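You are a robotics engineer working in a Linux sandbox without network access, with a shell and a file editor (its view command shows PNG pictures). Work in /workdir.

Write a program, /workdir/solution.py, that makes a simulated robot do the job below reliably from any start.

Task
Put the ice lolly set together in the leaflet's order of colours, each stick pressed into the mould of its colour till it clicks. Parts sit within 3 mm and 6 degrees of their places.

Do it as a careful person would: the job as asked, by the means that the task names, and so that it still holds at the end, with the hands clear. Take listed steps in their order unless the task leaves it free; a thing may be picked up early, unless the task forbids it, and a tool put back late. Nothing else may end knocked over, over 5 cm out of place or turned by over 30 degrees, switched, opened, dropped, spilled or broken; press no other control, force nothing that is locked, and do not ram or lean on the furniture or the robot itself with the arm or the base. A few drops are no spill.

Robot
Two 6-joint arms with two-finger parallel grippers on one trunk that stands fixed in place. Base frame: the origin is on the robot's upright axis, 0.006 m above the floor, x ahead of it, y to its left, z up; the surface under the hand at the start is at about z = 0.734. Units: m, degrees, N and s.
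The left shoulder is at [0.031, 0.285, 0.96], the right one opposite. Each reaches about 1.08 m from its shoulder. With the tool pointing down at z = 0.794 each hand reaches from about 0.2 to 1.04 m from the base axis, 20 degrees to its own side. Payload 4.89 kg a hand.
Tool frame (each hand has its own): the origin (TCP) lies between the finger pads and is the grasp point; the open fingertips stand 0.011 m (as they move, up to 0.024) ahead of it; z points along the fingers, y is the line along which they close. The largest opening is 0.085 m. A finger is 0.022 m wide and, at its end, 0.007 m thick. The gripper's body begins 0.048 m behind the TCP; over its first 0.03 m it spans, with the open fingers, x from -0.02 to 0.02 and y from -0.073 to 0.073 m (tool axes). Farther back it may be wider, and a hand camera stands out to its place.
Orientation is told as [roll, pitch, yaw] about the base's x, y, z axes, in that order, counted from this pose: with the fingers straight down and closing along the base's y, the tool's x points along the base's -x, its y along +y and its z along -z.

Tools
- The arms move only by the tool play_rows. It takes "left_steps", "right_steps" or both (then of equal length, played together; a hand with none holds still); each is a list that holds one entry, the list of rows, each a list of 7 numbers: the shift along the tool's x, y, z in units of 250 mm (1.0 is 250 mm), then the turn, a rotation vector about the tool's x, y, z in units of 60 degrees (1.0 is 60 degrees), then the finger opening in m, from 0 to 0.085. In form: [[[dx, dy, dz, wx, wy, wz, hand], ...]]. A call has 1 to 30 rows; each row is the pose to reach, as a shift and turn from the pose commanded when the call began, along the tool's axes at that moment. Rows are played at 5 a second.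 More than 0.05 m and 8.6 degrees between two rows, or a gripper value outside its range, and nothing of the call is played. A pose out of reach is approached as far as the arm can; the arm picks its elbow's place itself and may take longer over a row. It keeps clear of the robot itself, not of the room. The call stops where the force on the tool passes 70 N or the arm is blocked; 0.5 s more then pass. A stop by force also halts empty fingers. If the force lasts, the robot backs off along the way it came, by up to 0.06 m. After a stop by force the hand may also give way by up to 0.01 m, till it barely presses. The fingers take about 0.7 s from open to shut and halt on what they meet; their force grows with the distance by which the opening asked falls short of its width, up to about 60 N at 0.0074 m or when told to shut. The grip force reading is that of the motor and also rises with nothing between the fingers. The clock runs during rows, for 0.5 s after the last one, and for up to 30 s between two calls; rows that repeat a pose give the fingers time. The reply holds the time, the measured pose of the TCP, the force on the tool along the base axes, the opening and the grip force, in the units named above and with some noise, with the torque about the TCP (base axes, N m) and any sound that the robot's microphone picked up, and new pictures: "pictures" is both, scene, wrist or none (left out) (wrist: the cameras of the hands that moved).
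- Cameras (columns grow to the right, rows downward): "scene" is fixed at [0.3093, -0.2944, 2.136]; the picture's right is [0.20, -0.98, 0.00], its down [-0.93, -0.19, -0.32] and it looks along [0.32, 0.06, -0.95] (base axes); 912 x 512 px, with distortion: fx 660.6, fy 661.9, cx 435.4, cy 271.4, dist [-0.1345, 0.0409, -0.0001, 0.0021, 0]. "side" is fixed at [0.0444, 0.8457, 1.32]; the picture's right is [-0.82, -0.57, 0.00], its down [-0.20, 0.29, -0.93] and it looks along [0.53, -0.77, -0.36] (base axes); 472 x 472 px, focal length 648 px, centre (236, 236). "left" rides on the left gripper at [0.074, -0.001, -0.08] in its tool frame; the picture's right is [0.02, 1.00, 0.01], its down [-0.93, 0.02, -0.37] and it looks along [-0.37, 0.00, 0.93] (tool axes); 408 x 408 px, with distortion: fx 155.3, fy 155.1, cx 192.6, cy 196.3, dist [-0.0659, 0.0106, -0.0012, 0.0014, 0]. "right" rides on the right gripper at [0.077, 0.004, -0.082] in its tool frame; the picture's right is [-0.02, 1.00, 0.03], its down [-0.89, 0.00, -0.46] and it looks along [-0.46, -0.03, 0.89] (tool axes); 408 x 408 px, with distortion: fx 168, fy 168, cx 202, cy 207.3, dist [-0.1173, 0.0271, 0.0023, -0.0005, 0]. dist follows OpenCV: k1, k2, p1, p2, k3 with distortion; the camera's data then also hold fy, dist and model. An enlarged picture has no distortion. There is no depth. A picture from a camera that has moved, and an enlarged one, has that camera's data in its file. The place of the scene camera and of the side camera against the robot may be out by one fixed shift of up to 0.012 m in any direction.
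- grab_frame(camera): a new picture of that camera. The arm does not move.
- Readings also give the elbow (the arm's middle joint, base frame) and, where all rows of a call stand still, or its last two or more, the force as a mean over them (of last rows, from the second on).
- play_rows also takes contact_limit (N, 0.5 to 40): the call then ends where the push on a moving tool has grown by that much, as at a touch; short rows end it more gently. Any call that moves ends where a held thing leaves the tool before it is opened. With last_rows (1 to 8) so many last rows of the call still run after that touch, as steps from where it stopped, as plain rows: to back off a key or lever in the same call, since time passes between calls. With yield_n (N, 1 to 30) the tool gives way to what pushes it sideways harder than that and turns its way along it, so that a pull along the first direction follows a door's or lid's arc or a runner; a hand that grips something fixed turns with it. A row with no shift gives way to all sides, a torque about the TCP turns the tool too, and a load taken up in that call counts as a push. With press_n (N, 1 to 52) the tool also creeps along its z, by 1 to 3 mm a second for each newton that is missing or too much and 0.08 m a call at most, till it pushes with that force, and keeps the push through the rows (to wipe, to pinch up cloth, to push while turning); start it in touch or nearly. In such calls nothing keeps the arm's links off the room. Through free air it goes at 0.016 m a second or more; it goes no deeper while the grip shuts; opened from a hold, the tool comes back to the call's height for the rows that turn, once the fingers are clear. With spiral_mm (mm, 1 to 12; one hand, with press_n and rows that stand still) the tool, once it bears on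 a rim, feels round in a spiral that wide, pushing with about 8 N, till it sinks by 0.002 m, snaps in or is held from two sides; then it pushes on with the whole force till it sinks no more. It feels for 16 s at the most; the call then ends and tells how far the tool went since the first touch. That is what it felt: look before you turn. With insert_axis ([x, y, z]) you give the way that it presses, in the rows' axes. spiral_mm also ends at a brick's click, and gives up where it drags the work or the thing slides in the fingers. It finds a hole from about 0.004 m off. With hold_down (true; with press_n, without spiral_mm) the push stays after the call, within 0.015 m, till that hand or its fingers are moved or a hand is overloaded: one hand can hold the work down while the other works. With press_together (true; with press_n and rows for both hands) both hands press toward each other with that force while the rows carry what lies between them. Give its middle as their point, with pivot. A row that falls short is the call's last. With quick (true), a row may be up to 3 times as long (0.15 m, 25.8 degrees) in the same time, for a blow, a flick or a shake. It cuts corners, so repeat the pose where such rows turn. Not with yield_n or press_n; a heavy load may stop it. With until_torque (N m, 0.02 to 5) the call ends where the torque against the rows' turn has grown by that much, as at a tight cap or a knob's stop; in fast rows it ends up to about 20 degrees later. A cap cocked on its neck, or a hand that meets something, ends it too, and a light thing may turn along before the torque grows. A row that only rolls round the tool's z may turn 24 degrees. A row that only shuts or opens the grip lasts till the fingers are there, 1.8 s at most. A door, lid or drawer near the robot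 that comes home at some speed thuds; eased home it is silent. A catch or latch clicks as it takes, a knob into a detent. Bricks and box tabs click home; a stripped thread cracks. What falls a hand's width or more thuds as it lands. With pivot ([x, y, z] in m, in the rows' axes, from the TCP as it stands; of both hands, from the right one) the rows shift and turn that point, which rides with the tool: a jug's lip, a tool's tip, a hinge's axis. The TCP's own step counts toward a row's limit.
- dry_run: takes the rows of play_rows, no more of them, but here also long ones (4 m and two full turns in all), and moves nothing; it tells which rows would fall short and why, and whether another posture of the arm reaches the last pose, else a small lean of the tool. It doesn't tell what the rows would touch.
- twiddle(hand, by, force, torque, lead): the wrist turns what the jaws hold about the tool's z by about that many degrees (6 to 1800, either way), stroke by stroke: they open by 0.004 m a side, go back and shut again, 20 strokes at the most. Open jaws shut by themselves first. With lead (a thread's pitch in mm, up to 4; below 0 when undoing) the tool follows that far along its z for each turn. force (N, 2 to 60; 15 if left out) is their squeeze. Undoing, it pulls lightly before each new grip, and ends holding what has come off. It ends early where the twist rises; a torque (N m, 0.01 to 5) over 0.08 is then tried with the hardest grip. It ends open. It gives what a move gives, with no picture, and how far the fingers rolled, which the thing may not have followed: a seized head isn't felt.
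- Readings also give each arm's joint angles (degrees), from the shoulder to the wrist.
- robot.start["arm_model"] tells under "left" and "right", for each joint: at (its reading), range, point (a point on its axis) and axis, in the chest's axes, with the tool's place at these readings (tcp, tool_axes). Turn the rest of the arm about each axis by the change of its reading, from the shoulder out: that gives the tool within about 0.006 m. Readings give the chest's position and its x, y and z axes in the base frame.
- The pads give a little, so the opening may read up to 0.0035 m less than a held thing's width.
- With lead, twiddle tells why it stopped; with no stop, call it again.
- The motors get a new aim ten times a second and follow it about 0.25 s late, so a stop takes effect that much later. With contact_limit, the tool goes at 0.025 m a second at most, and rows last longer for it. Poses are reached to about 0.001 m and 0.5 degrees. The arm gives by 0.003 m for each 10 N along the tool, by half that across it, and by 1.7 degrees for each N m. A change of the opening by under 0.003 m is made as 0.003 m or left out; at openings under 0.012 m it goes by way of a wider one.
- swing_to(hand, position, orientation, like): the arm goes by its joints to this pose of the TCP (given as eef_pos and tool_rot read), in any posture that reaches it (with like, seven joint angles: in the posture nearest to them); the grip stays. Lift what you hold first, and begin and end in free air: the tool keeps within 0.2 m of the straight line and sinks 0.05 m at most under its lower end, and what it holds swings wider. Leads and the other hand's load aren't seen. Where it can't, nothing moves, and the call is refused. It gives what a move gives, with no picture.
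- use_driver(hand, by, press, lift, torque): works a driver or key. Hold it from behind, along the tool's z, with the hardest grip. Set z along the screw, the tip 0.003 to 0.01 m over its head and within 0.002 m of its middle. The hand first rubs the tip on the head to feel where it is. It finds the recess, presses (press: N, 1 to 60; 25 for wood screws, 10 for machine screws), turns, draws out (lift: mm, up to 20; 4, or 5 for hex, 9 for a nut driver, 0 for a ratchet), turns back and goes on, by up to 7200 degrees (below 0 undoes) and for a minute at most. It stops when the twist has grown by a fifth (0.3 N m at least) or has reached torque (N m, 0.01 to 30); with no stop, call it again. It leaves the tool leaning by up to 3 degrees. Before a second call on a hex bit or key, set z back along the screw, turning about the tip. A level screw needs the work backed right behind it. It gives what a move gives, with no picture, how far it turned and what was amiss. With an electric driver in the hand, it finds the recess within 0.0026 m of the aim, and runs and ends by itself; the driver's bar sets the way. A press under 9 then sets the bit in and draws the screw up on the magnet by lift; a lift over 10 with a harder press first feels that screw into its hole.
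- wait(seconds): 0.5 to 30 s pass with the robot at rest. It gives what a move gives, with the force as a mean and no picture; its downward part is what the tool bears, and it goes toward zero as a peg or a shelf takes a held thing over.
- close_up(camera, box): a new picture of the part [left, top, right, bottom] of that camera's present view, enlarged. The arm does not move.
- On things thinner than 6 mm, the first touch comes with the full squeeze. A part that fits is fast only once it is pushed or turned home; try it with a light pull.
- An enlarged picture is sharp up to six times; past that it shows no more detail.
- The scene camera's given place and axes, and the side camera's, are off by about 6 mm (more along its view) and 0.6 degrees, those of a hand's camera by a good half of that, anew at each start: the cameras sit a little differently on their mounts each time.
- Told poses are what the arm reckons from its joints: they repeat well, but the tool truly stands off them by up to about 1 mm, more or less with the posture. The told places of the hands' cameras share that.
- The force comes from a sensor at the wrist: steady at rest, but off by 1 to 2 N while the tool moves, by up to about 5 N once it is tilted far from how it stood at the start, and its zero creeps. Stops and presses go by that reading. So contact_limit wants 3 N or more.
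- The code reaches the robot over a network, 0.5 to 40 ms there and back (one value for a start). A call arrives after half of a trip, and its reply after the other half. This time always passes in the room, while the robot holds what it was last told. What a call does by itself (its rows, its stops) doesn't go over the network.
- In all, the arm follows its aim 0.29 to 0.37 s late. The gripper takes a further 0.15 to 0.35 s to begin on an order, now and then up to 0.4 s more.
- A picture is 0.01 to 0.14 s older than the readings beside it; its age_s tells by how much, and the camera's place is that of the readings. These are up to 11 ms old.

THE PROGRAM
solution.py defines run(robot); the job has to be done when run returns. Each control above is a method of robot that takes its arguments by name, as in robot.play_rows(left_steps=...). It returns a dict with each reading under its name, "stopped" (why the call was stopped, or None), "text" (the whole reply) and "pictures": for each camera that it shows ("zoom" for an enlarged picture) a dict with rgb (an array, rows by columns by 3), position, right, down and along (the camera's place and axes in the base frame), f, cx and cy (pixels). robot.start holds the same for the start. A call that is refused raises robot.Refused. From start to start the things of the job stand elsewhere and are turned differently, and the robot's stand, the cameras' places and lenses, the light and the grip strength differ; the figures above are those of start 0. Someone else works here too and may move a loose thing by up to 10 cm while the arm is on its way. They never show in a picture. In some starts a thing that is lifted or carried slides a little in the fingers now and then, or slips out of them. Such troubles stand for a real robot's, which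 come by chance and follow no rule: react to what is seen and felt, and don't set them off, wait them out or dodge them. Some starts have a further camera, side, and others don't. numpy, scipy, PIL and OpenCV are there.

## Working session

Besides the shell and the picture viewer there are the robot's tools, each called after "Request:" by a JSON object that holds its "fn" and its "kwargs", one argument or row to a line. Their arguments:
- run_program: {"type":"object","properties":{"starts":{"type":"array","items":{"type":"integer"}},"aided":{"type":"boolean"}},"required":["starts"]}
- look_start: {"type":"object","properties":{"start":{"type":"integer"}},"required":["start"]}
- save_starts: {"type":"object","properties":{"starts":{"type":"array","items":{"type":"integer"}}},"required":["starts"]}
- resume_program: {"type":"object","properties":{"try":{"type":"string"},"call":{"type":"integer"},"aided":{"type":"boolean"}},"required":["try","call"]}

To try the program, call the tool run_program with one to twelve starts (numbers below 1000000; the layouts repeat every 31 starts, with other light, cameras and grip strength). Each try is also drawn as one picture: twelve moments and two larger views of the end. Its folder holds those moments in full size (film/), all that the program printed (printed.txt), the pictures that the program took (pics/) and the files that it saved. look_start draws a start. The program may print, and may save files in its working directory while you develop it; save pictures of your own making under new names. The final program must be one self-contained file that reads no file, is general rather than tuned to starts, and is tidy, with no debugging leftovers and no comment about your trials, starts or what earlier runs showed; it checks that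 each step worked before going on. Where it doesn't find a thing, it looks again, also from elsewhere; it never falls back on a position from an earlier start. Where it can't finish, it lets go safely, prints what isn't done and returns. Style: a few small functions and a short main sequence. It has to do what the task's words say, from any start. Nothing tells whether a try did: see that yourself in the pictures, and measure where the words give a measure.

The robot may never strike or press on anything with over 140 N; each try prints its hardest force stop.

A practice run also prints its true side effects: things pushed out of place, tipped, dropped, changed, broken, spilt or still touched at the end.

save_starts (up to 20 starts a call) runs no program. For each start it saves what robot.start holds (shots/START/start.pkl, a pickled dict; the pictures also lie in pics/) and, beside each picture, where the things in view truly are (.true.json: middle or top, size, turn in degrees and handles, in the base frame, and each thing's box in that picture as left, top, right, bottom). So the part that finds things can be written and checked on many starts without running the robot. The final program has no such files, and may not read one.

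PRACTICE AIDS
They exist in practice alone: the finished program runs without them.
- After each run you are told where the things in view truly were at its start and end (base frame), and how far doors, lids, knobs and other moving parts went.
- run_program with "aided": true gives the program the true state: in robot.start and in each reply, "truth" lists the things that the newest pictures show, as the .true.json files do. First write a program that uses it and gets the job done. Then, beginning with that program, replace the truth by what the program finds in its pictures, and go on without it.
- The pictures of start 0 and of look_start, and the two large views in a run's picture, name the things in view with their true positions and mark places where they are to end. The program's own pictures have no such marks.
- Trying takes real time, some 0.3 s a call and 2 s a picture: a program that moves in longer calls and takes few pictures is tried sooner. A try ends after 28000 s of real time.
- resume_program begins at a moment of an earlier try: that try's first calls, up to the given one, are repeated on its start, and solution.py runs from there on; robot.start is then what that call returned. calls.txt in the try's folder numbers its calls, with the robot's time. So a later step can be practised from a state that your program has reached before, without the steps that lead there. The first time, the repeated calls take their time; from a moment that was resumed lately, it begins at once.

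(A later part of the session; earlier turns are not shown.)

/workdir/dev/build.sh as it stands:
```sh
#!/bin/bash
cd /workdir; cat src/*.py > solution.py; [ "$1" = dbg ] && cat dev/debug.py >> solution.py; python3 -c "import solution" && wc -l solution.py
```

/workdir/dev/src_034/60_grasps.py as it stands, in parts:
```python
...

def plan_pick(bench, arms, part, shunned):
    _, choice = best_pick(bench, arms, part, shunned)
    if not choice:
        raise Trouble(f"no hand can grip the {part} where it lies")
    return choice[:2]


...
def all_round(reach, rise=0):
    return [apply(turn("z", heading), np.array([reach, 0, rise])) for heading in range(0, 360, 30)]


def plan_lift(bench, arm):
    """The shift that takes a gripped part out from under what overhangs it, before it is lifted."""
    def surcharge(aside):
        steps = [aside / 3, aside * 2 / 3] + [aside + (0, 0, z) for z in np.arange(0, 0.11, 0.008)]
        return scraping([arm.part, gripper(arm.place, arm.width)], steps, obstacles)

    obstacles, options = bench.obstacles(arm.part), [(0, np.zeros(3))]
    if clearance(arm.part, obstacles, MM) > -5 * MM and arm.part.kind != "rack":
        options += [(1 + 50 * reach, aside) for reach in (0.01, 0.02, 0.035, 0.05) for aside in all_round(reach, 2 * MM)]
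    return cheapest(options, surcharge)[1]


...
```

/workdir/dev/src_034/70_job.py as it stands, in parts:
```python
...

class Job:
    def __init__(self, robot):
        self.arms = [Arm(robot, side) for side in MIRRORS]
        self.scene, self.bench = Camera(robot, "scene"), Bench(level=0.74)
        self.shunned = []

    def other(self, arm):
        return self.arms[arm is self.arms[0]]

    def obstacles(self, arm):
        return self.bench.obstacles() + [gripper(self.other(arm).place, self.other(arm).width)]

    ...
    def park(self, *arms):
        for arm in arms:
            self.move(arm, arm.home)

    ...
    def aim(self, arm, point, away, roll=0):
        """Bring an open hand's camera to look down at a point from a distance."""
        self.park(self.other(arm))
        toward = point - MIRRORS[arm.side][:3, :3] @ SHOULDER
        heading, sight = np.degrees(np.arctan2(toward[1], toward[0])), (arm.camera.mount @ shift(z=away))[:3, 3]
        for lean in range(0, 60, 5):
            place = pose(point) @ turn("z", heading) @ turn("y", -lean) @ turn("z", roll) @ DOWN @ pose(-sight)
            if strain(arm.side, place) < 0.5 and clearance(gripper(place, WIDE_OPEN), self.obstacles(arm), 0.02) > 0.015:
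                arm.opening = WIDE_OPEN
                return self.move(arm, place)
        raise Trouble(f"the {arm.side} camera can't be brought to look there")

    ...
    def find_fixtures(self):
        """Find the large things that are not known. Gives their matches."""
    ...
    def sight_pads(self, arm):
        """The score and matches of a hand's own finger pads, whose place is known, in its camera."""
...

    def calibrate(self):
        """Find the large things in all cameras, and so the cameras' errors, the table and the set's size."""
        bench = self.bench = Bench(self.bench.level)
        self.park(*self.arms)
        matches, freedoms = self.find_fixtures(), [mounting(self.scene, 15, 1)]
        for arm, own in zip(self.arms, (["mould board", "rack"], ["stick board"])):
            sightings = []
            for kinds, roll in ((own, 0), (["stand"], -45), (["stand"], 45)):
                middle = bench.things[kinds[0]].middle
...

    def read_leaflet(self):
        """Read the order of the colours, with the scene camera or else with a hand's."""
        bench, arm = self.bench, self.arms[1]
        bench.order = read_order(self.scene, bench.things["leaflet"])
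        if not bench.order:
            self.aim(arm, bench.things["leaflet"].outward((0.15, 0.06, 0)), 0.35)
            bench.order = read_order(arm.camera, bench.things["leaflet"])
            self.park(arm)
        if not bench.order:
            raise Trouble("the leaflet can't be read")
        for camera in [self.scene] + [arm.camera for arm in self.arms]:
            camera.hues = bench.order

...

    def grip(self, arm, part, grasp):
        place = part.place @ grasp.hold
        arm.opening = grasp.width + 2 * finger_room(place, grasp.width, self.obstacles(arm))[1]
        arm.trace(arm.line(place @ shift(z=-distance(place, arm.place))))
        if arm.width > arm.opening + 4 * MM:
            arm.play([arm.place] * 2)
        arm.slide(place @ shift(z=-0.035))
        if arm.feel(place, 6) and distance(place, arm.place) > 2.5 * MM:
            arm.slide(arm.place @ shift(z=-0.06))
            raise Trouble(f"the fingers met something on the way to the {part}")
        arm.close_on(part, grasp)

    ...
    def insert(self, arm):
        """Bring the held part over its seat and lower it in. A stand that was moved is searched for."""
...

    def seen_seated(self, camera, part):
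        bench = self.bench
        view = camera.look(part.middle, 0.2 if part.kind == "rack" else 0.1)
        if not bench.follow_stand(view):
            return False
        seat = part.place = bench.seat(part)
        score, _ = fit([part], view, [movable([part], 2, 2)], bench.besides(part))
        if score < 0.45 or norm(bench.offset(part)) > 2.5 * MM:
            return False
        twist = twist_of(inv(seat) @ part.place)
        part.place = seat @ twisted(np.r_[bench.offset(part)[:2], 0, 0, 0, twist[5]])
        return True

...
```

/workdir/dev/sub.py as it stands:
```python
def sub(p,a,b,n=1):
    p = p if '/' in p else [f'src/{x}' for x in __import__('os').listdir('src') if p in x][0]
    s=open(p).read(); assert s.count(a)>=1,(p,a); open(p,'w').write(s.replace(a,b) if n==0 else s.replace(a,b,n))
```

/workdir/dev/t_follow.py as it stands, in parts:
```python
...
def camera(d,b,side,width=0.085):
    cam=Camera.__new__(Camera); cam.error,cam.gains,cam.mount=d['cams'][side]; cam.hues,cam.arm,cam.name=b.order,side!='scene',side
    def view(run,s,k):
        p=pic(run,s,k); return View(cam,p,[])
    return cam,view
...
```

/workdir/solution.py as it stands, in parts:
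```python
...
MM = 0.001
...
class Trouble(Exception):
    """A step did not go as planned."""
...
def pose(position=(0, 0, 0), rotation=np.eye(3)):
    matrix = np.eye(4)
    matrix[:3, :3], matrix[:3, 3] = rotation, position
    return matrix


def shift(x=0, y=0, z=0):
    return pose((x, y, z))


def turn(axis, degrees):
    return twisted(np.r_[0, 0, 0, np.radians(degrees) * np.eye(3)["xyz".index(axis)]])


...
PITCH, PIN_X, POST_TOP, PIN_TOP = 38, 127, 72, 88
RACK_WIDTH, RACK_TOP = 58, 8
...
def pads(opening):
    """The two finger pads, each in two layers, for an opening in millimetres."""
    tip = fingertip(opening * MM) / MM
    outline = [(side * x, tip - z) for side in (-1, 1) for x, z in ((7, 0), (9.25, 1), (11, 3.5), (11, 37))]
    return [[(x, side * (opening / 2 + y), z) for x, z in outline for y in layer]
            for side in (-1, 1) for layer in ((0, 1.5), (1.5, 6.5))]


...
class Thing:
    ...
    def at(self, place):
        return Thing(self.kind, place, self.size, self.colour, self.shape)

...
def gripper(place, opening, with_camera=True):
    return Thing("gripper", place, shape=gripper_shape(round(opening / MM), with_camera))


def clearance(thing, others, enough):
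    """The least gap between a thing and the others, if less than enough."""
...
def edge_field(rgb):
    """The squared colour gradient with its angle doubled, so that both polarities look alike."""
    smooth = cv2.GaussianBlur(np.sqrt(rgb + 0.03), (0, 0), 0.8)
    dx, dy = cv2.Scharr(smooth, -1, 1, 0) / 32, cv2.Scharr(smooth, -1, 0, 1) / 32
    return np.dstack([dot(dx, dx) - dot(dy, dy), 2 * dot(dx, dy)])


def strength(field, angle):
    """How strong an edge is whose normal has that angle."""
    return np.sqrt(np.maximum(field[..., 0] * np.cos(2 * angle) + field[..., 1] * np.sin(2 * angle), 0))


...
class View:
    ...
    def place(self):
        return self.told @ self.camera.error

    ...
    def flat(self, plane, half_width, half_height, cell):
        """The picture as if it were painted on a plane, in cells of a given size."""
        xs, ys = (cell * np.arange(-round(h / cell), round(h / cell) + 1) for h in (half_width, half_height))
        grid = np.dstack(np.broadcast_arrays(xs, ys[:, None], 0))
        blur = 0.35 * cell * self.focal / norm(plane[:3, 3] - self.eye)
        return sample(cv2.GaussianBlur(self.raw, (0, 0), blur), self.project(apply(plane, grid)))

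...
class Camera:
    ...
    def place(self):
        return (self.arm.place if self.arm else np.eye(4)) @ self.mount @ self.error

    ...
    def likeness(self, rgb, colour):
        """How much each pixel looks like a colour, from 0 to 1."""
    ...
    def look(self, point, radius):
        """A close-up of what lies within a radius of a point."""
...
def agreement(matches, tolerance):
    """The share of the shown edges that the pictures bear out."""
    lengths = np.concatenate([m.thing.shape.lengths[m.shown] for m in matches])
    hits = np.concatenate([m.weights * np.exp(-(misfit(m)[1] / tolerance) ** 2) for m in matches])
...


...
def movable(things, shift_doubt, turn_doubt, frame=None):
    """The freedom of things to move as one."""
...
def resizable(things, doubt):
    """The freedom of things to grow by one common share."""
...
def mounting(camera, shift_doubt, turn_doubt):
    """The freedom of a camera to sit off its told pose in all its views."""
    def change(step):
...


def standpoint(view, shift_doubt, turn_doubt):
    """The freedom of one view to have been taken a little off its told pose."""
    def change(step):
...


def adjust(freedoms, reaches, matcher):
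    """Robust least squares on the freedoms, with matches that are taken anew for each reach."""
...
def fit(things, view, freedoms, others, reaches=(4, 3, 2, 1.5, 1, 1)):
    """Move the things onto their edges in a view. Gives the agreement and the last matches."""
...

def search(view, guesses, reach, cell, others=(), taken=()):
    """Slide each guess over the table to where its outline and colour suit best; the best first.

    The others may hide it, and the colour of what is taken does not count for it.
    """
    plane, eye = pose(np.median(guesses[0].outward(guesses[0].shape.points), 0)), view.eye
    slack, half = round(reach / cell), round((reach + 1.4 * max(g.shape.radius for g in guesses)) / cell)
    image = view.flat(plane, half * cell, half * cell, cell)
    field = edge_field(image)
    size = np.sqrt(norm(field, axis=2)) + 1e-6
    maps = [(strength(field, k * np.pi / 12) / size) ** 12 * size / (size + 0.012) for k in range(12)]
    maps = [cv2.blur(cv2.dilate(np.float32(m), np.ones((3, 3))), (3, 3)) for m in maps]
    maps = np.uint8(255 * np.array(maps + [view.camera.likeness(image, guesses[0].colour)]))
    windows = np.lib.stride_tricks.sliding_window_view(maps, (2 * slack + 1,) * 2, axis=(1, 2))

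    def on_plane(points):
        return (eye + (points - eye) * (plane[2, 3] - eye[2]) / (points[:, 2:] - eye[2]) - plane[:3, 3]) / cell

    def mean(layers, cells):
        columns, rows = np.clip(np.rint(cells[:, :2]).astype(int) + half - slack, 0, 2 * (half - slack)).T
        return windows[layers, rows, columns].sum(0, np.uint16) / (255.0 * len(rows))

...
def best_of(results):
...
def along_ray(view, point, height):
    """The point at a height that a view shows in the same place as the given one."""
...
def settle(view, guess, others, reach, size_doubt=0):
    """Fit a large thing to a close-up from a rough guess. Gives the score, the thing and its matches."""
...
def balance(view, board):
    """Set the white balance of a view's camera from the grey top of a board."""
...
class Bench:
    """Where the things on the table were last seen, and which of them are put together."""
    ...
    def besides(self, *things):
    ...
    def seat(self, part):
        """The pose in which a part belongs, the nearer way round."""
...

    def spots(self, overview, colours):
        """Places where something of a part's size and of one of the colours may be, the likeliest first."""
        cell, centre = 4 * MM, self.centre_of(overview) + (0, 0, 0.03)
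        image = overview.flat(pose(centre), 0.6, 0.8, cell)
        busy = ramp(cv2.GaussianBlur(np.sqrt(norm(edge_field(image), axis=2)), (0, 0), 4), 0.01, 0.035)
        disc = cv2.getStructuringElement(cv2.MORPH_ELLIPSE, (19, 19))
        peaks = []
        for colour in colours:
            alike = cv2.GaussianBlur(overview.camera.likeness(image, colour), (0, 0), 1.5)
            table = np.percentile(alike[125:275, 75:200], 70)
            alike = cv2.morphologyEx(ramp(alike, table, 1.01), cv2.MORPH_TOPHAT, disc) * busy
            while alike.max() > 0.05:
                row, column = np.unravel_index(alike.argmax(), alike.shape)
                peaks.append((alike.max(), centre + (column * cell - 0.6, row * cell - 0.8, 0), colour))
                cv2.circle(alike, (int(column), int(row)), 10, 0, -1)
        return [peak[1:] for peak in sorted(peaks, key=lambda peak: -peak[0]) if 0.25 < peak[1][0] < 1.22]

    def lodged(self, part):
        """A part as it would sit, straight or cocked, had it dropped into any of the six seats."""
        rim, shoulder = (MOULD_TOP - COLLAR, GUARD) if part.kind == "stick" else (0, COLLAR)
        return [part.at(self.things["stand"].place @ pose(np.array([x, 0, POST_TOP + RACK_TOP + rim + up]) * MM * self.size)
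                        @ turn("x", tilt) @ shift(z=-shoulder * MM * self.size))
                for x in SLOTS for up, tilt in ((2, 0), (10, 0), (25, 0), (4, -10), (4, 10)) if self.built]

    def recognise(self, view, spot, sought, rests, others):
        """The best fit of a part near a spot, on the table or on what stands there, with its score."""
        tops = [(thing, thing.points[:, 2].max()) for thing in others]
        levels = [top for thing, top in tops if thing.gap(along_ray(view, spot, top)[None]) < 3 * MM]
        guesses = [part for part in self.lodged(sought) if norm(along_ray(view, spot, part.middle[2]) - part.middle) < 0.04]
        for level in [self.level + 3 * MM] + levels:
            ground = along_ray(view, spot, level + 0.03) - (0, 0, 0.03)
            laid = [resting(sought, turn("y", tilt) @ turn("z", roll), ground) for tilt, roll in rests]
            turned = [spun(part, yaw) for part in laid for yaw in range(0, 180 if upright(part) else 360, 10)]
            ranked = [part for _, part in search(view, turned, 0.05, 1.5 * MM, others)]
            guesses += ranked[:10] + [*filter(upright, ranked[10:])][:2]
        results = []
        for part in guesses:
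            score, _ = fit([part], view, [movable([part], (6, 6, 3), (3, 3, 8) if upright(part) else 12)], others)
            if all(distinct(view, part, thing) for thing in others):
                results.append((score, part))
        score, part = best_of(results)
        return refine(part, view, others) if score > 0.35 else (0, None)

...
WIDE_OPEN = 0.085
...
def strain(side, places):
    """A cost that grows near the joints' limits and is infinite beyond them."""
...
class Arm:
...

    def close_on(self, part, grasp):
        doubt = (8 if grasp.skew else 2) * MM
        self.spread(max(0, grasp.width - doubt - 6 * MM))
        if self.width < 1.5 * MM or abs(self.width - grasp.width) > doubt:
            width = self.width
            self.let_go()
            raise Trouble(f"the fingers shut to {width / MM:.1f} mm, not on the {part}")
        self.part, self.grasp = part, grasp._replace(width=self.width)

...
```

```bash
cd /workdir && python3 - <<'E'
import sys; sys.path.insert(0,'dev')
from sub import sub
sub('40_', '''        return [part.at(self.things["stand"].place @ pose(np.array([x, 0, POST_TOP + RACK_TOP + rim + up]) * MM * self.size)
                        @ turn("x", tilt) @ shift(z=-shoulder * MM * self.size))
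''','''        scale, top = MM * self.size, POST_TOP + RACK_TOP + rim
        return [part.at(self.things["stand"].place @ shift(x * scale, 0, (top + up) * scale)
                        @ turn("x", tilt) @ shift(z=-shoulder * scale))
''')
sub('40_', '''        guesses = [part for part in self.lodged(sought) if norm(along_ray(view, spot, part.middle[2]) - part.middle) < 0.04]
''','''        guesses = [part for part in self.lodged(sought)
                   if norm(along_ray(view, spot, part.middle[2]) - part.middle) < 0.04]
''')
sub('60_', '''        options += [(1 + 50 * reach, aside) for reach in (0.01, 0.02, 0.035, 0.05) for aside in all_round(reach, 2 * MM)]
''','''        options += [(1 + 50 * reach, aside)
                    for reach in (0.01, 0.02, 0.035, 0.05) for aside in all_round(reach, 2 * MM)]
''')
sub('70_', '''            if strain(arm.side, place) < 0.5 and clearance(gripper(place, WIDE_OPEN), self.obstacles(arm), 0.02) > 0.015:
''','''            room = clearance(gripper(place, WIDE_OPEN), self.obstacles(arm), 0.02)
            if strain(arm.side, place) < 0.5 and room > 0.015:
''')
sub('60_', '''def plan_pick(bench, arms, part, shunned):
''','''def plan_pick(bench, arms, part, shunned):
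    """The arm and grasp for a part, avoiding grasps like the shunned ones."""
''')
sub('50_', '''    def close_on(self, part, grasp):
''','''    def close_on(self, part, grasp):
        """Shut the fingers, and check by their opening that they hold the part."""
''')
sub('70_', '''    def grip(self, arm, part, grasp):
''','''    def grip(self, arm, part, grasp):
        """Narrow the fingers, feel the way in round a part and shut them."""
''')
sub('70_', '''    def seen_seated(self, camera, part):
''','''    def seen_seated(self, camera, part):
        """Whether a close-up shows a part home in its seat. Its play in the seat is kept."""
''')
sub('70_', '''class Job:
    def __init__''','''class Job:
    """The two arms and the scene camera at work on the bench."""

    def __init__''')
# calibration in smaller pieces
s=open('src/70_job.py').read()
a=s.index('    def calibrate(self):'); b=s.index('    def read_leaflet(self):')
s=s[:a]+'''    def sight_fixtures(self, arm, own):
        """Look with a hand at its own large things, the stand and its pads. Gives the matches and freedoms."""
        bench, matches, freedoms, sightings = self.bench, [], [], []
        for kinds, roll in ((own, 0), (["stand"], -45), (["stand"], 45)):
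            middle = bench.things[kinds[0]].middle
            self.aim(arm, middle, 0.33, roll)
            view = arm.camera.look(middle, 0.21)
            for thing in map(bench.things.get, kinds):
                _, seen, _ = settle(view, thing, bench.besides(thing), 0.05, 0.05)
                matches += fit([seen], view, [movable([seen], 10, 2), resizable([seen], 0.03)], [])[1]
                if "board" in thing.kind:
                    balance(view, seen)
            freedoms.append(standpoint(view, 0.6, 0.1))
            sightings.append(self.sight_pads(arm))
        return matches + best_of(sightings)[1], freedoms + [mounting(arm.camera, 4, 0.5)]

    def calibrate(self):
        """Find the large things in all cameras, and so the cameras' errors, the table and the set's size."""
        self.bench = Bench(self.bench.level)
        self.park(*self.arms)
        matches, freedoms = self.find_fixtures(), [mounting(self.scene, 15, 1)]
        for arm, own in zip(self.arms, (["mould board", "rack"], ["stick board"])):
            seen, free = self.sight_fixtures(arm, own)
            matches, freedoms = matches + seen, freedoms + free
        self.bench.reconcile(matches, freedoms)

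'''+s[b:]
open('src/70_job.py','w').write(s)
sub('40_', '''    def spots(self, overview, colours):
''','''    def reconcile(self, matches, freedoms):
        """Adjust the cameras, the large things, the table's height and the set's size to all matches at once."""
        matches = [found._replace(thing=self.things.get(found.thing.kind, found.thing)) for found in matches]
        leaflet, kit = self.things["leaflet"], self.besides(self.things["leaflet"])
        for thing in kit:
            thing.size = self.size
        freedoms = freedoms + [movable([thing], (40, 40, 0), (0, 0, 5)) for thing in self.besides()]
        freedoms += [movable([self.things["rack"]], (0, 0, 4), 2), movable(self.besides(), (0, 0, 20), 0),
                     resizable(kit, 0.03), resizable([leaflet], 0.03), movable([leaflet], 0, 3)]
        adjust(freedoms, (60, 40, 20, 10, 5, 3, 2, 1.5, 1, 1), lambda reach: matches)
        sound = {(found.view.camera, found.thing.kind) for found in matches
                 if agreement([found], 1.5 * MM) > (0.25 if "board" in found.thing.kind else 0.42)}
        if any((found.view.camera, found.thing.kind) not in sound for found in matches):
            raise Trouble("the cameras disagree about where things stand")
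        self.level, self.size, self.size_doubt = self.things["stand"].place[2, 3], kit[0].size, 0

    def spots(self, overview, colours):
''')
sub('30_', '''    image = view.flat(plane, half * cell, half * cell, cell)
    field = edge_field(image)
    size = np.sqrt(norm(field, axis=2)) + 1e-6
    maps = [(strength(field, k * np.pi / 12) / size) ** 12 * size / (size + 0.012) for k in range(12)]
    maps = [cv2.blur(cv2.dilate(np.float32(m), np.ones((3, 3))), (3, 3)) for m in maps]
    maps = np.uint8(255 * np.array(maps + [view.camera.likeness(image, guesses[0].colour)]))
''','''    maps = feature_maps(view.camera, view.flat(plane, half * cell, half * cell, cell), guesses[0].colour)
''')
sub('30_', '''def search(view, guesses''','''def feature_maps(camera, image, colour):
    """Twelve maps of an image's edges, one for each direction, and a map of one colour."""
    field = edge_field(image)
    size = np.sqrt(norm(field, axis=2)) + 1e-6
    maps = [(strength(field, k * np.pi / 12) / size) ** 12 * size / (size + 0.012) for k in range(12)]
    maps = [cv2.blur(cv2.dilate(np.float32(m), np.ones((3, 3))), (3, 3)) for m in maps]
    return np.uint8(255 * np.array(maps + [camera.likeness(image, colour)]))


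def search(view, guesses''')
open('src/60_grasps.py','a').write('\n\n')
E
dev/build.sh && awk 'length>120 {print FILENAME": "FNR": "length}' solution.py; grep -n -i -E "truth|debug|open\(|pickle|imwrite|log\(" solution.py; grep -n "print(" solution.py; grep -n " $" solution.py | head
```

```text
1834 solution.py
1809:                print(f"Trouble: {trouble}.")
1834:    print(f"Not done: {', '.join(undone)}." if undone else "The set is put together.")
```

Request:
{"fn": "run_program", "kwargs": {
  "starts": [200,201,202,203,204,205,206,207,208,209,210,211]
}}

```text
start 200: the simulator could not run this start; take another

start 201: the program ran to its end; ended at 1078 s after 594 calls; force stops 0; side effects: none; picture: runs/035_start201/film.png
truly, at the start (base frame, m): lolly stand middle [0.734, -0.034, 0.777], turned -7.0 degrees; lolly rack middle [0.848, 0.315, 0.757], turned 180.0 degrees; lolly mould middle [0.776, 0.082, 0.775], turned -60.0 degrees; lolly mould middle [0.951, -0.003, 0.775], turned -172.0 degrees; lolly mould middle [0.858, 0.222, 0.78], turned -94.0 degrees; lolly mould middle [0.696, 0.221, 0.775], turned -131.0 degrees; lolly mould middle [0.782, 0.227, 0.78], turned -94.0 degrees; lolly mould middle [1.047, 0.216, 0.775], turned 61.0 degrees; lolly stick middle [0.82, -0.205, 0.749], turned 1.0 degrees; lolly stick middle [0.689, -0.336, 0.755], turned 73.0 degrees; lolly stick middle [0.999, -0.406, 0.749], turned 105.0 degrees; lolly stick middle [0.913, -0.207, 0.749], turned -51.0 degrees; lolly stick middle [0.827, -0.309, 0.784], turned 92.0 degrees; lolly stick middle [0.83, -0.378, 0.784], turned 92.0 degrees; mould board middle [0.854, 0.227, 0.757], turned -94.0 degrees; stick board middle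 [0.824, -0.345, 0.757], turned -88.0 degrees
truly, at the end (base frame, m): lolly stand middle [0.736, -0.034, 0.777], turned -7.0 degrees; lolly rack middle [0.735, -0.034, 0.807], turned 173.0 degrees; lolly mould middle [0.645, -0.023, 0.792], turned -6.0 degrees; lolly mould middle [0.681, -0.027, 0.792], turned 173.0 degrees; lolly mould middle [0.717, -0.031, 0.792], turned -7.0 degrees; lolly mould middle [0.753, -0.036, 0.792], turned 174.0 degrees; lolly mould middle [0.789, -0.04, 0.792], turned 174.0 degrees; lolly mould middle [1.136, 0.228, 0.746], turned -175.0 degrees; lolly stick middle [0.645, -0.024, 0.826], turned 174.0 degrees; lolly stick middle [0.681, -0.027, 0.826], turned -7.0 degrees; lolly stick middle [0.717, -0.031, 0.826], turned -6.0 degrees; lolly stick middle [0.753, -0.036, 0.826], turned 174.0 degrees; lolly stick middle [0.789, -0.04, 0.826], turned 173.0 degrees; lolly stick middle [0.83, -0.378, 0.784], turned 92.0 degrees
Trouble: the red mould slipped out of the fingers.
Trouble: the red mould is not where it was.
Trouble: the fingers met something on the way to the red mould.
Trouble: the red mould slipped out of the fingers.
Trouble: the red mould is not where it was.
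Trouble: the red mould is not where it was.
Trouble: no hand can grip the red mould where it lies.
Trouble: the red mould is not where it was.
Trouble: the red mould is not where it was.
Trouble: the red mould is not where it was.
Trouble: the red mould is not where it was.
Trouble: the red mould is not where it was.
Not done: red mould, red stick.

start 202: the program ran to its end; ended at 666 s after 351 calls; force stops 0; side effects: none; picture: runs/035_start202/film.png
truly, at the start (base frame, m): lolly stand middle [0.721, -0.021, 0.78], turned -24.0 degrees; lolly rack middle [0.861, 0.337, 0.76], turned -168.0 degrees; lolly mould middle [1.095, 0.27, 0.778], turned -94.0 degrees; lolly mould middle [0.858, 0.258, 0.784], turned 94.0 degrees; lolly mould middle [0.729, 0.198, 0.784], turned -175.0 degrees; lolly mould middle [0.986, 0.077, 0.778], turned -100.0 degrees; lolly mould middle [0.677, 0.202, 0.778], turned 160.0 degrees; lolly mould middle [0.782, 0.179, 0.784], turned 94.0 degrees; lolly stick middle [0.72, -0.205, 0.755], turned 96.0 degrees; lolly stick middle [0.877, -0.258, 0.788], turned -95.0 degrees; lolly stick middle [0.797, -0.382, 0.755], turned -32.0 degrees; lolly stick middle [0.871, -0.331, 0.788], turned -92.0 degrees; lolly stick middle [0.71, -0.3, 0.755], turned 109.0 degrees; lolly stick middle [0.971, -0.153, 0.751], turned 129.0 degrees; stick board middle [0.869, -0.294, 0.759], turned -94.0 degrees; yellow t-shirt middle [0.847, -0.524, 0.769], its own corners (two of the hem, then the upper outer ends) [[0.767, -0.535, 0.737], [0.84, -0.515, 0.737], [0.897, -0.622, 0.737], [0.789, -0.456, 0.737]], the middle of its top edge [0.94, -0.544, 0.737], 20% lying open
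truly, at the end (base frame, m): lolly stand middle [0.722, -0.021, 0.78], turned -24.0 degrees; lolly rack middle [0.722, -0.021, 0.813], turned 156.0 degrees; lolly mould middle [0.635, 0.019, 0.796], turned -24.0 degrees; lolly mould middle [0.67, 0.002, 0.796], turned -24.0 degrees; lolly mould middle [0.705, -0.013, 0.796], turned 156.0 degrees; lolly mould middle [0.74, -0.029, 0.796], turned -24.0 degrees; lolly mould middle [0.775, -0.045, 0.796], turned 156.0 degrees; lolly mould middle [0.81, -0.061, 0.796], turned 156.0 degrees; lolly stick middle [0.635, 0.019, 0.832], turned -25.0 degrees; lolly stick middle [0.67, 0.003, 0.832], turned -25.0 degrees; lolly stick middle [0.705, -0.013, 0.832], turned -25.0 degrees; lolly stick middle [0.74, -0.029, 0.832], turned -24.0 degrees; lolly stick middle [0.775, -0.045, 0.832], turned -24.0 degrees; lolly stick middle [0.81, -0.061, 0.833], turned -25.0 degrees
truly, parts that move: brown carton back bottom flap turns from 90 (shut) to 0 (open) degrees: 0 at the start, 0 to 0 on the way, 0 at the end
The set is put together.

start 203: the program ran to its end; ended at 643 s after 337 calls; force stops 0; side effects: none; picture: runs/035_start203/film.png
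truly, at the start (base frame, m): lolly stand middle [0.764, 0.16, 0.793], turned -98.0 degrees; lolly rack middle [0.803, 0.537, 0.773], turned 6.0 degrees; lolly mould middle [0.817, 0.448, 0.797], turned -84.0 degrees; lolly mould middle [0.872, 0.286, 0.791], turned 89.0 degrees; lolly mould middle [0.607, 0.311, 0.762], turned 29.0 degrees; lolly mould middle [0.951, 0.233, 0.791], turned 53.0 degrees; lolly mould middle [0.648, 0.214, 0.791], turned 59.0 degrees; lolly mould middle [0.746, 0.369, 0.797], turned -84.0 degrees; lolly stick middle [0.878, 0.191, 0.765], turned 76.0 degrees; lolly stick middle [0.873, -0.161, 0.801], turned 90.0 degrees; lolly stick middle [0.897, 0.043, 0.765], turned 144.0 degrees; lolly stick middle [0.731, -0.164, 0.771], turned 70.0 degrees; lolly stick middle [0.754, -0.033, 0.765], turned 76.0 degrees; lolly stick middle [0.872, -0.091, 0.801], turned 90.0 degrees; stick board middle [0.868, -0.126, 0.773], turned -90.0 degrees; mould board middle [0.811, 0.452, 0.773], turned -84.0 degrees
truly, at the end (base frame, m): lolly stand middle [0.764, 0.159, 0.793], turned -98.0 degrees; lolly rack middle [0.764, 0.159, 0.825], turned -98.0 degrees; lolly mould middle [0.777, 0.251, 0.809], turned -98.0 degrees; lolly mould middle [0.772, 0.215, 0.809], turned 82.0 degrees; lolly mould middle [0.767, 0.177, 0.809], turned -98.0 degrees; lolly mould middle [0.762, 0.141, 0.809], turned -97.0 degrees; lolly mould middle [0.757, 0.103, 0.809], turned 83.0 degrees; lolly mould middle [0.752, 0.066, 0.809], turned -98.0 degrees; lolly stick middle [0.778, 0.251, 0.844], turned -98.0 degrees; lolly stick middle [0.772, 0.215, 0.844], turned 82.0 degrees; lolly stick middle [0.767, 0.177, 0.844], turned 82.0 degrees; lolly stick middle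 [0.763, 0.141, 0.844], turned -97.0 degrees; lolly stick middle [0.758, 0.103, 0.844], turned -97.0 degrees; lolly stick middle [0.752, 0.066, 0.844], turned 82.0 degrees
The set is put together.

start 204: the program ran to its end; ended at 543 s after 308 calls; force stops 0; side effects: none; picture: runs/035_start204/film.png
truly, at the start (base frame, m): lolly stand middle [0.702, 0.098, 0.776], turned -36.0 degrees; lolly rack middle [0.813, 0.487, 0.757], turned 1.0 degrees; lolly mould middle [0.911, 0.249, 0.774], turned 175.0 degrees; lolly mould middle [0.908, 0.075, 0.774], turned -25.0 degrees; lolly mould middle [0.748, 0.41, 0.779], turned 89.0 degrees; lolly mould middle [0.822, 0.409, 0.779], turned 86.0 degrees; lolly mould middle [1.002, 0.383, 0.774], turned 146.0 degrees; lolly mould middle [0.67, 0.372, 0.774], turned 20.0 degrees; lolly stick middle [0.732, -0.056, 0.752], turned 15.0 degrees; lolly stick middle [0.646, -0.088, 0.749], turned 106.0 degrees; lolly stick middle [0.934, -0.022, 0.749], turned -50.0 degrees; lolly stick middle [0.839, -0.178, 0.783], turned -92.0 degrees; lolly stick middle [0.836, -0.11, 0.783], turned 93.0 degrees; lolly stick middle [0.844, -0.254, 0.749], turned -168.0 degrees; mould board middle [0.818, 0.413, 0.756], turned -91.0 degrees; stick board middle [0.833, -0.144, 0.756], turned -87.0 degrees
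truly, at the end (base frame, m): lolly stand middle [0.702, 0.098, 0.776], turned -36.0 degrees; lolly rack middle [0.702, 0.098, 0.806], turned 144.0 degrees; lolly mould middle [0.631, 0.151, 0.791], turned 144.0 degrees; lolly mould middle [0.658, 0.129, 0.791], turned -36.0 degrees; lolly mould middle [0.688, 0.109, 0.791], turned 144.0 degrees; lolly mould middle [0.716, 0.087, 0.791], turned 144.0 degrees; lolly mould middle [0.745, 0.066, 0.791], turned 144.0 degrees; lolly mould middle [0.774, 0.045, 0.791], turned -36.0 degrees; lolly stick middle [0.631, 0.151, 0.824], turned -36.0 degrees; lolly stick middle [0.659, 0.129, 0.824], turned -36.0 degrees; lolly stick middle [0.688, 0.109, 0.824], turned 144.0 degrees; lolly stick middle [0.716, 0.087, 0.824], turned -36.0 degrees; lolly stick middle [0.745, 0.067, 0.824], turned 144.0 degrees; lolly stick middle [0.774, 0.046, 0.824], turned -36.0 degrees
The set is put together.

start 205: the program ran to its end; ended at 619 s after 334 calls; force stops 0; side effects: none; picture: runs/035_start205/film.png
truly, at the start (base frame, m): lolly stand middle [0.79, 0.162, 0.789], turned -84.0 degrees; lolly rack middle [0.828, 0.541, 0.768], turned -174.0 degrees; lolly mould middle [0.608, 0.489, 0.756], turned -14.0 degrees; lolly mould middle [0.945, 0.254, 0.787], turned 161.0 degrees; lolly mould middle [0.708, 0.337, 0.793], turned -18.0 degrees; lolly mould middle [0.76, 0.436, 0.793], turned 97.0 degrees; lolly mould middle [0.982, 0.469, 0.793], turned 12.0 degrees; lolly mould middle [0.844, 0.445, 0.793], turned 96.0 degrees; lolly stick middle [0.817, -0.201, 0.763], turned -45.0 degrees; lolly stick middle [0.903, 0.032, 0.759], turned -125.0 degrees; lolly stick middle [0.915, -0.194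, 0.763], turned -35.0 degrees; lolly stick middle [0.745, -0.123, 0.765], turned -136.0 degrees; lolly stick middle [0.903, -0.137, 0.797], turned -84.0 degrees; lolly stick middle [0.895, -0.062, 0.797], turned -84.0 degrees; mould board middle [0.838, 0.45, 0.767], turned -84.0 degrees; red flannel middle [0.799, 0.688, 0.759], its own corners [[0.793, 0.687, 0.746], [0.883, 0.784, 0.748], [0.91, 0.605, 0.746], [0.658, 0.619, 0.746]], 50% lying open
truly, at the end (base frame, m): lolly stand middle [0.79, 0.162, 0.789], turned -84.0 degrees; lolly rack middle [0.79, 0.162, 0.823], turned -84.0 degrees; lolly mould middle [0.779, 0.261, 0.806], turned 96.0 degrees; lolly mould middle [0.784, 0.221, 0.806], turned 96.0 degrees; lolly mould middle [0.788, 0.181, 0.806], turned -83.0 degrees; lolly mould middle [0.793, 0.142, 0.806], turned 96.0 degrees; lolly mould middle [0.797, 0.102, 0.806], turned 97.0 degrees; lolly mould middle [0.802, 0.063, 0.806], turned 96.0 degrees; lolly stick middle [0.78, 0.261, 0.843], turned -84.0 degrees; lolly stick middle [0.785, 0.221, 0.843], turned 96.0 degrees; lolly stick middle [0.789, 0.182, 0.843], turned -83.0 degrees; lolly stick middle [0.793, 0.142, 0.843], turned -84.0 degrees; lolly stick middle [0.797, 0.102, 0.843], turned -83.0 degrees; lolly stick middle [0.803, 0.063, 0.843], turned -84.0 degrees
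The set is put together.

start 206: the program ran to its end; ended at 665 s after 353 calls; force stops 0; side effects: none; picture: runs/035_start206/film.png
truly, at the start (base frame, m): lolly stand middle [0.773, 0.117, 0.784], turned -88.0 degrees; lolly rack middle [0.857, 0.485, 0.763], turned -173.0 degrees; lolly mould middle [1.057, 0.385, 0.751], turned -179.0 degrees; lolly mould middle [0.665, 0.185, 0.782], turned -14.0 degrees; lolly mould middle [0.63, 0.391, 0.751], turned 151.0 degrees; lolly mould middle [0.702, 0.399, 0.789], turned 11.0 degrees; lolly mould middle [0.905, 0.201, 0.782], turned 66.0 degrees; lolly mould middle [0.851, 0.394, 0.789], turned -89.0 degrees; lolly stick middle [0.768, -0.063, 0.759], turned 53.0 degrees; lolly stick middle [0.708, -0.138, 0.761], turned 58.0 degrees; lolly stick middle [0.86, 0.014, 0.754], turned 107.0 degrees; lolly stick middle [0.865, -0.113, 0.792], turned -88.0 degrees; lolly stick middle [0.867, -0.189, 0.792], turned -83.0 degrees; lolly stick middle [0.952, 0.068, 0.754], turned 107.0 degrees; mould board middle [0.845, 0.399, 0.762], turned -88.0 degrees
truly, at the end (base frame, m): lolly stand middle [0.774, 0.117, 0.784], turned -88.0 degrees; lolly rack middle [0.774, 0.116, 0.818], turned -88.0 degrees; lolly mould middle [0.77, 0.216, 0.801], turned -88.0 degrees; lolly mould middle [0.772, 0.176, 0.801], turned -89.0 degrees; lolly mould middle [0.773, 0.136, 0.801], turned 91.0 degrees; lolly mould middle [0.774, 0.097, 0.801], turned 92.0 degrees; lolly mould middle [0.776, 0.057, 0.801], turned 92.0 degrees; lolly mould middle [0.776, 0.017, 0.801], turned -88.0 degrees; lolly stick middle [0.771, 0.216, 0.839], turned -88.0 degrees; lolly stick middle [0.773, 0.176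, 0.839], turned -89.0 degrees; lolly stick middle [0.773, 0.136, 0.839], turned -89.0 degrees; lolly stick middle [0.774, 0.097, 0.839], turned -89.0 degrees; lolly stick middle [0.776, 0.057, 0.839], turned -88.0 degrees; lolly stick middle [0.776, 0.017, 0.839], turned 92.0 degrees
The set is put together.

start 207: the program ran to its end; ended at 543 s after 311 calls; force stops 0; side effects: none; picture: runs/035_start207/film.png
truly, at the start (base frame, m): lolly stand middle [0.704, 0.036, 0.787], turned 118.0 degrees; lolly rack middle [0.841, 0.422, 0.766], turned 179.0 degrees; lolly mould middle [0.884, 0.06, 0.785], turned -105.0 degrees; lolly mould middle [0.889, 0.002, 0.785], turned -75.0 degrees; lolly mould middle [0.687, 0.3, 0.791], turned -117.0 degrees; lolly mould middle [0.752, 0.25, 0.791], turned 88.0 degrees; lolly mould middle [0.953, 0.166, 0.785], turned -141.0 degrees; lolly mould middle [0.838, 0.323, 0.791], turned 88.0 degrees; lolly stick middle [0.672, -0.236, 0.761], turned -152.0 degrees; lolly stick middle [0.836, -0.188, 0.795], turned -91.0 degrees; lolly stick middle [0.881, -0.112, 0.757], turned 125.0 degrees; lolly stick middle [0.714, -0.309, 0.761], turned -88.0 degrees; lolly stick middle [0.752, -0.186, 0.795], turned -91.0 degrees; lolly stick middle [0.834, -0.264, 0.795], turned -91.0 degrees; mould board middle [0.833, 0.329, 0.765], turned -92.0 degrees; red flannel middle [0.835, 0.566, 0.757], its own corners [[0.829, 0.565, 0.744], [0.931, 0.649, 0.746], [0.934, 0.468, 0.744], [0.686, 0.515, 0.744]], 50% lying open
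truly, at the end (base frame, m): lolly stand middle [0.704, 0.036, 0.787], turned 118.0 degrees; lolly rack middle [0.704, 0.036, 0.821], turned 118.0 degrees; lolly mould middle [0.75, -0.053, 0.804], turned -62.0 degrees; lolly mould middle [0.732, -0.018, 0.804], turned -62.0 degrees; lolly mould middle [0.714, 0.017, 0.804], turned -63.0 degrees; lolly mould middle [0.695, 0.053, 0.804], turned 118.0 degrees; lolly mould middle [0.676, 0.088, 0.804], turned 118.0 degrees; lolly mould middle [0.658, 0.124, 0.804], turned 118.0 degrees; lolly stick middle [0.751, -0.053, 0.841], turned 118.0 degrees; lolly stick middle [0.733, -0.018, 0.841], turned -62.0 degrees; lolly stick middle [0.714, 0.018, 0.841], turned -63.0 degrees; lolly stick middle [0.695, 0.053, 0.841], turned -62.0 degrees; lolly stick middle [0.677, 0.088, 0.841], turned -62.0 degrees; lolly stick middle [0.658, 0.124, 0.841], turned -62.0 degrees
The set is put together.

start 208: the program ran to its end; ended at 670 s after 388 calls; force stops 0; side effects: none; picture: runs/035_start208/film.png
truly, at the start (base frame, m): lolly stand middle [0.666, 0.301, 0.792], turned 35.0 degrees; lolly rack middle [0.749, 0.7, 0.773], turned 178.0 degrees; lolly mould middle [0.671, 0.552, 0.796], turned 92.0 degrees; lolly mould middle [0.838, 0.398, 0.79], turned -140.0 degrees; lolly mould middle [0.747, 0.554, 0.796], turned -91.0 degrees; lolly mould middle [0.745, 0.622, 0.796], turned -88.0 degrees; lolly mould middle [1.031, 0.605, 0.79], turned 32.0 degrees; lolly mould middle [0.611, 0.556, 0.796], turned -22.0 degrees; lolly stick middle [0.949, 0.053, 0.764], turned -91.0 degrees; lolly stick middle [0.573, 0.04, 0.767], turned 113.0 degrees; lolly stick middle [0.847, -0.024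, 0.764], turned -18.0 degrees; lolly stick middle [0.595, 0.12, 0.764], turned 40.0 degrees; lolly stick middle [0.744, 0.026, 0.799], turned 105.0 degrees; lolly stick middle [0.727, 0.092, 0.799], turned -80.0 degrees; stick board middle [0.731, 0.057, 0.772], turned -75.0 degrees; yellow t-shirt middle [0.717, -0.169, 0.783], its own corners (two of the hem, then the upper outer ends) [[0.636, -0.176, 0.751], [0.71, -0.16, 0.751], [0.762, -0.269, 0.751], [0.661, -0.099, 0.751]], the middle of its top edge [0.808, -0.193, 0.751], 20% lying open
truly, at the end (base frame, m): lolly stand middle [0.666, 0.301, 0.792], turned 35.0 degrees; lolly rack middle [0.666, 0.301, 0.822], turned -145.0 degrees; lolly mould middle [0.592, 0.249, 0.807], turned 36.0 degrees; lolly mould middle [0.622, 0.27, 0.807], turned -145.0 degrees; lolly mould middle [0.652, 0.291, 0.807], turned -145.0 degrees; lolly mould middle [0.682, 0.311, 0.807], turned -145.0 degrees; lolly mould middle [0.711, 0.333, 0.807], turned -145.0 degrees; lolly mould middle [0.741, 0.353, 0.807], turned 35.0 degrees; lolly stick middle [0.593, 0.249, 0.841], turned 36.0 degrees; lolly stick middle [0.622, 0.27, 0.841], turned -145.0 degrees; lolly stick middle [0.652, 0.291, 0.841], turned -145.0 degrees; lolly stick middle [0.682, 0.311, 0.841], turned -145.0 degrees; lolly stick middle [0.711, 0.333, 0.841], turned 35.0 degrees; lolly stick middle [0.742, 0.353, 0.841], turned -145.0 degrees
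Trouble: the rack slipped out of the fingers.
Trouble: the rack slipped out of the fingers.
The set is put together.

start 209: the program ran to its end; ended at 724 s after 349 calls; force stops 0; side effects: none; picture: runs/035_start209/film.png
truly, at the start (base frame, m): lolly stand middle [0.771, 0.03, 0.783], turned -24.0 degrees; lolly rack middle [0.903, 0.391, 0.763], turned 176.0 degrees; lolly mould middle [0.708, 0.267, 0.781], turned 163.0 degrees; lolly mould middle [0.81, 0.157, 0.781], turned 150.0 degrees; lolly mould middle [0.799, 0.327, 0.787], turned 80.0 degrees; lolly mould middle [0.917, 0.138, 0.781], turned 102.0 degrees; lolly mould middle [1.089, 0.285, 0.781], turned 9.0 degrees; lolly mould middle [0.878, 0.313, 0.787], turned 80.0 degrees; lolly stick middle [0.832, -0.13, 0.753], turned -40.0 degrees; lolly stick middle [0.68, -0.196, 0.761], turned 98.0 degrees; lolly stick middle [0.976, -0.273, 0.759], turned 21.0 degrees; lolly stick middle [0.749, -0.204, 0.79], turned 96.0 degrees; lolly stick middle [0.836, -0.267, 0.79], turned 96.0 degrees; lolly stick middle [0.828, -0.196, 0.79], turned 96.0 degrees; mould board middle [0.874, 0.319, 0.762], turned -100.0 degrees; stick board middle [0.827, -0.232, 0.762], turned -84.0 degrees
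truly, at the end (base frame, m): lolly stand middle [0.774, 0.028, 0.783], turned -24.0 degrees; lolly rack middle [0.774, 0.027, 0.815], turned 156.0 degrees; lolly mould middle [0.688, 0.067, 0.799], turned 156.0 degrees; lolly mould middle [0.722, 0.051, 0.799], turned 156.0 degrees; lolly mould middle [0.757, 0.036, 0.799], turned -24.0 degrees; lolly mould middle [0.792, 0.02, 0.799], turned 156.0 degrees; lolly mould middle [0.826, 0.005, 0.799], turned -24.0 degrees; lolly mould middle [0.861, -0.012, 0.799], turned -24.0 degrees; lolly stick middle [0.688, 0.067, 0.834], turned 156.0 degrees; lolly stick middle [0.722, 0.051, 0.834], turned 156.0 degrees; lolly stick middle [0.757, 0.035, 0.835], turned -26.0 degrees; lolly stick middle [0.792, 0.021, 0.834], turned 156.0 degrees; lolly stick middle [0.826, 0.005, 0.834], turned 156.0 degrees; lolly stick middle [0.861, -0.011, 0.834], turned -24.0 degrees
The set is put together.

start 210: the program ran to its end; ended at 617 s after 336 calls; force stops 0; side effects: none; picture: runs/035_start210/film.png
truly, at the start (base frame, m): lolly stand middle [0.78, -0.055, 0.787], turned 38.0 degrees; lolly rack middle [0.826, 0.324, 0.766], turned -178.0 degrees; lolly mould middle [0.919, 0.231, 0.791], turned 92.0 degrees; lolly mould middle [0.695, 0.214, 0.791], turned -168.0 degrees; lolly mould middle [0.754, 0.148, 0.791], turned -86.0 degrees; lolly mould middle [1.057, 0.219, 0.785], turned 139.0 degrees; lolly mould middle [0.838, 0.152, 0.791], turned 92.0 degrees; lolly mould middle [0.835, 0.228, 0.791], turned -88.0 degrees; lolly stick middle [0.726, -0.259, 0.763], turned 95.0 degrees; lolly stick middle [0.854, -0.359, 0.795], turned -102.0 degrees; lolly stick middle [0.714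, -0.376, 0.763], turned 76.0 degrees; lolly stick middle [0.832, -0.121, 0.767], turned 160.0 degrees; lolly stick middle [0.868, -0.284, 0.795], turned -101.0 degrees; lolly stick middle [0.921, -0.205, 0.757], turned 174.0 degrees; mould board middle [0.83, 0.233, 0.765], turned -88.0 degrees; stick board middle [0.856, -0.32, 0.765], turned -101.0 degrees
truly, at the end (base frame, m): lolly stand middle [0.78, -0.055, 0.787], turned 38.0 degrees; lolly rack middle [0.78, -0.055, 0.82], turned -142.0 degrees; lolly mould middle [0.702, -0.116, 0.804], turned 38.0 degrees; lolly mould middle [0.733, -0.091, 0.804], turned -142.0 degrees; lolly mould middle [0.765, -0.068, 0.804], turned -142.0 degrees; lolly mould middle [0.796, -0.043, 0.804], turned -142.0 degrees; lolly mould middle [0.828, -0.018, 0.804], turned 38.0 degrees; lolly mould middle [0.859, 0.006, 0.804], turned 38.0 degrees; lolly stick middle [0.702, -0.116, 0.842], turned 38.0 degrees; lolly stick middle [0.733, -0.092, 0.841], turned -143.0 degrees; lolly stick middle [0.765, -0.068, 0.841], turned -142.0 degrees; lolly stick middle [0.797, -0.044, 0.841], turned 38.0 degrees; lolly stick middle [0.828, -0.018, 0.841], turned -142.0 degrees; lolly stick middle [0.859, 0.006, 0.841], turned -142.0 degrees
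The set is put together.

start 211: the program ran to its end; ended at 691 s after 374 calls; force stops 0; side effects: none; picture: runs/035_start211/film.png
truly, at the start (base frame, m): lolly stand middle [0.742, -0.086, 0.784], turned -95.0 degrees; lolly rack middle [0.844, 0.252, 0.764], turned 178.0 degrees; lolly mould middle [0.844, -0.099, 0.782], turned 84.0 degrees; lolly mould middle [0.839, -0.19, 0.782], turned -92.0 degrees; lolly mould middle [0.762, 0.19, 0.788], turned 84.0 degrees; lolly mould middle [0.62, 0.123, 0.752], turned -146.0 degrees; lolly mould middle [0.84, 0.182, 0.788], turned 84.0 degrees; lolly mould middle [0.901, -0.04, 0.782], turned -155.0 degrees; lolly stick middle [0.643, -0.349, 0.76], turned -145.0 degrees; lolly stick middle [0.72, -0.254, 0.756], turned -21.0 degrees; lolly stick middle [0.708, -0.454, 0.759], turned -8.0 degrees; lolly stick middle [0.811, -0.475, 0.756], turned -168.0 degrees; lolly stick middle [0.792, -0.319, 0.791], turned 86.0 degrees; lolly stick middle [0.794, -0.39, 0.791], turned 91.0 degrees; mould board middle [0.835, 0.187, 0.763], turned -96.0 degrees; stick board middle [0.788, -0.355, 0.763], turned -89.0 degrees
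truly, at the end (base frame, m): lolly stand middle [0.742, -0.086, 0.784], turned -95.0 degrees; lolly rack middle [0.742, -0.087, 0.815], turned 86.0 degrees; lolly mould middle [0.75, 0.006, 0.8], turned 86.0 degrees; lolly mould middle [0.746, -0.031, 0.8], turned -94.0 degrees; lolly mould middle [0.743, -0.068, 0.8], turned 86.0 degrees; lolly mould middle [0.741, -0.106, 0.8], turned -95.0 degrees; lolly mould middle [0.738, -0.143, 0.8], turned 85.0 degrees; lolly mould middle [0.735, -0.18, 0.8], turned -94.0 degrees; lolly stick middle [0.75, 0.006, 0.835], turned -94.0 degrees; lolly stick middle [0.746, -0.031, 0.835], turned 85.0 degrees; lolly stick middle [0.744, -0.068, 0.835], turned -94.0 degrees; lolly stick middle [0.741, -0.106, 0.835], turned -95.0 degrees; lolly stick middle [0.738, -0.143, 0.835], turned 85.0 degrees; lolly stick middle [0.735, -0.18, 0.835], turned 86.0 degrees
Trouble: the red stick is not home.
The set is put together.
```

```bash
cd /workdir && OMP_NUM_THREADS=1 python dev/t_end.py 035; ls runs/035_start201 runs/035_start201/pics | head -30; wc -l runs/035_start201/calls.txt; cat dev/resume.py
```

```text
runs/035_start201:
calls.txt
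film
film.png
pics
printed.txt
solution.py

runs/035_start201/pics:
000_left.json
000_left.png
000_right.json
000_right.png
000_scene.json
000_scene.png
000_side.json
000_side.png
004_zoom.json
004_zoom.png
005_zoom.json
005_zoom.png
006_zoom.json
006_zoom.png
007_zoom.json
007_zoom.png
008_zoom.json
008_zoom.png
009_zoom.json
009_zoom.png
012_zoom.json
594 runs/035_start201/calls.txt
# resume.py BENCH.pkl 'python statements using job' : builds a solution.py for resume_program
import sys,subprocess,base64
subprocess.run(['/workdir/dev/build.sh','dbg'])
open('/workdir/solution.py','a').write(f'''
def plain_run(robot):
    import base64
    d = pickle.loads(base64.b64decode({base64.b64encode(open(sys.argv[1],'rb').read())!r}))
    job = Job(robot); b = job.bench; b.level, b.size, b.order, b.size_doubt = d['level'], d['size'], d['order'], 0
    b.things = {{k: Thing(*v) for k, v in d['things'].items()}}; b.built = [b.things[k] for k in d['built']]
    for c in [job.scene] + [a.camera for a in job.arms]: c.error, c.gains, c.mount = d['cams'][c.name]; c.hues = b.order
    {sys.argv[2]}
''')
```

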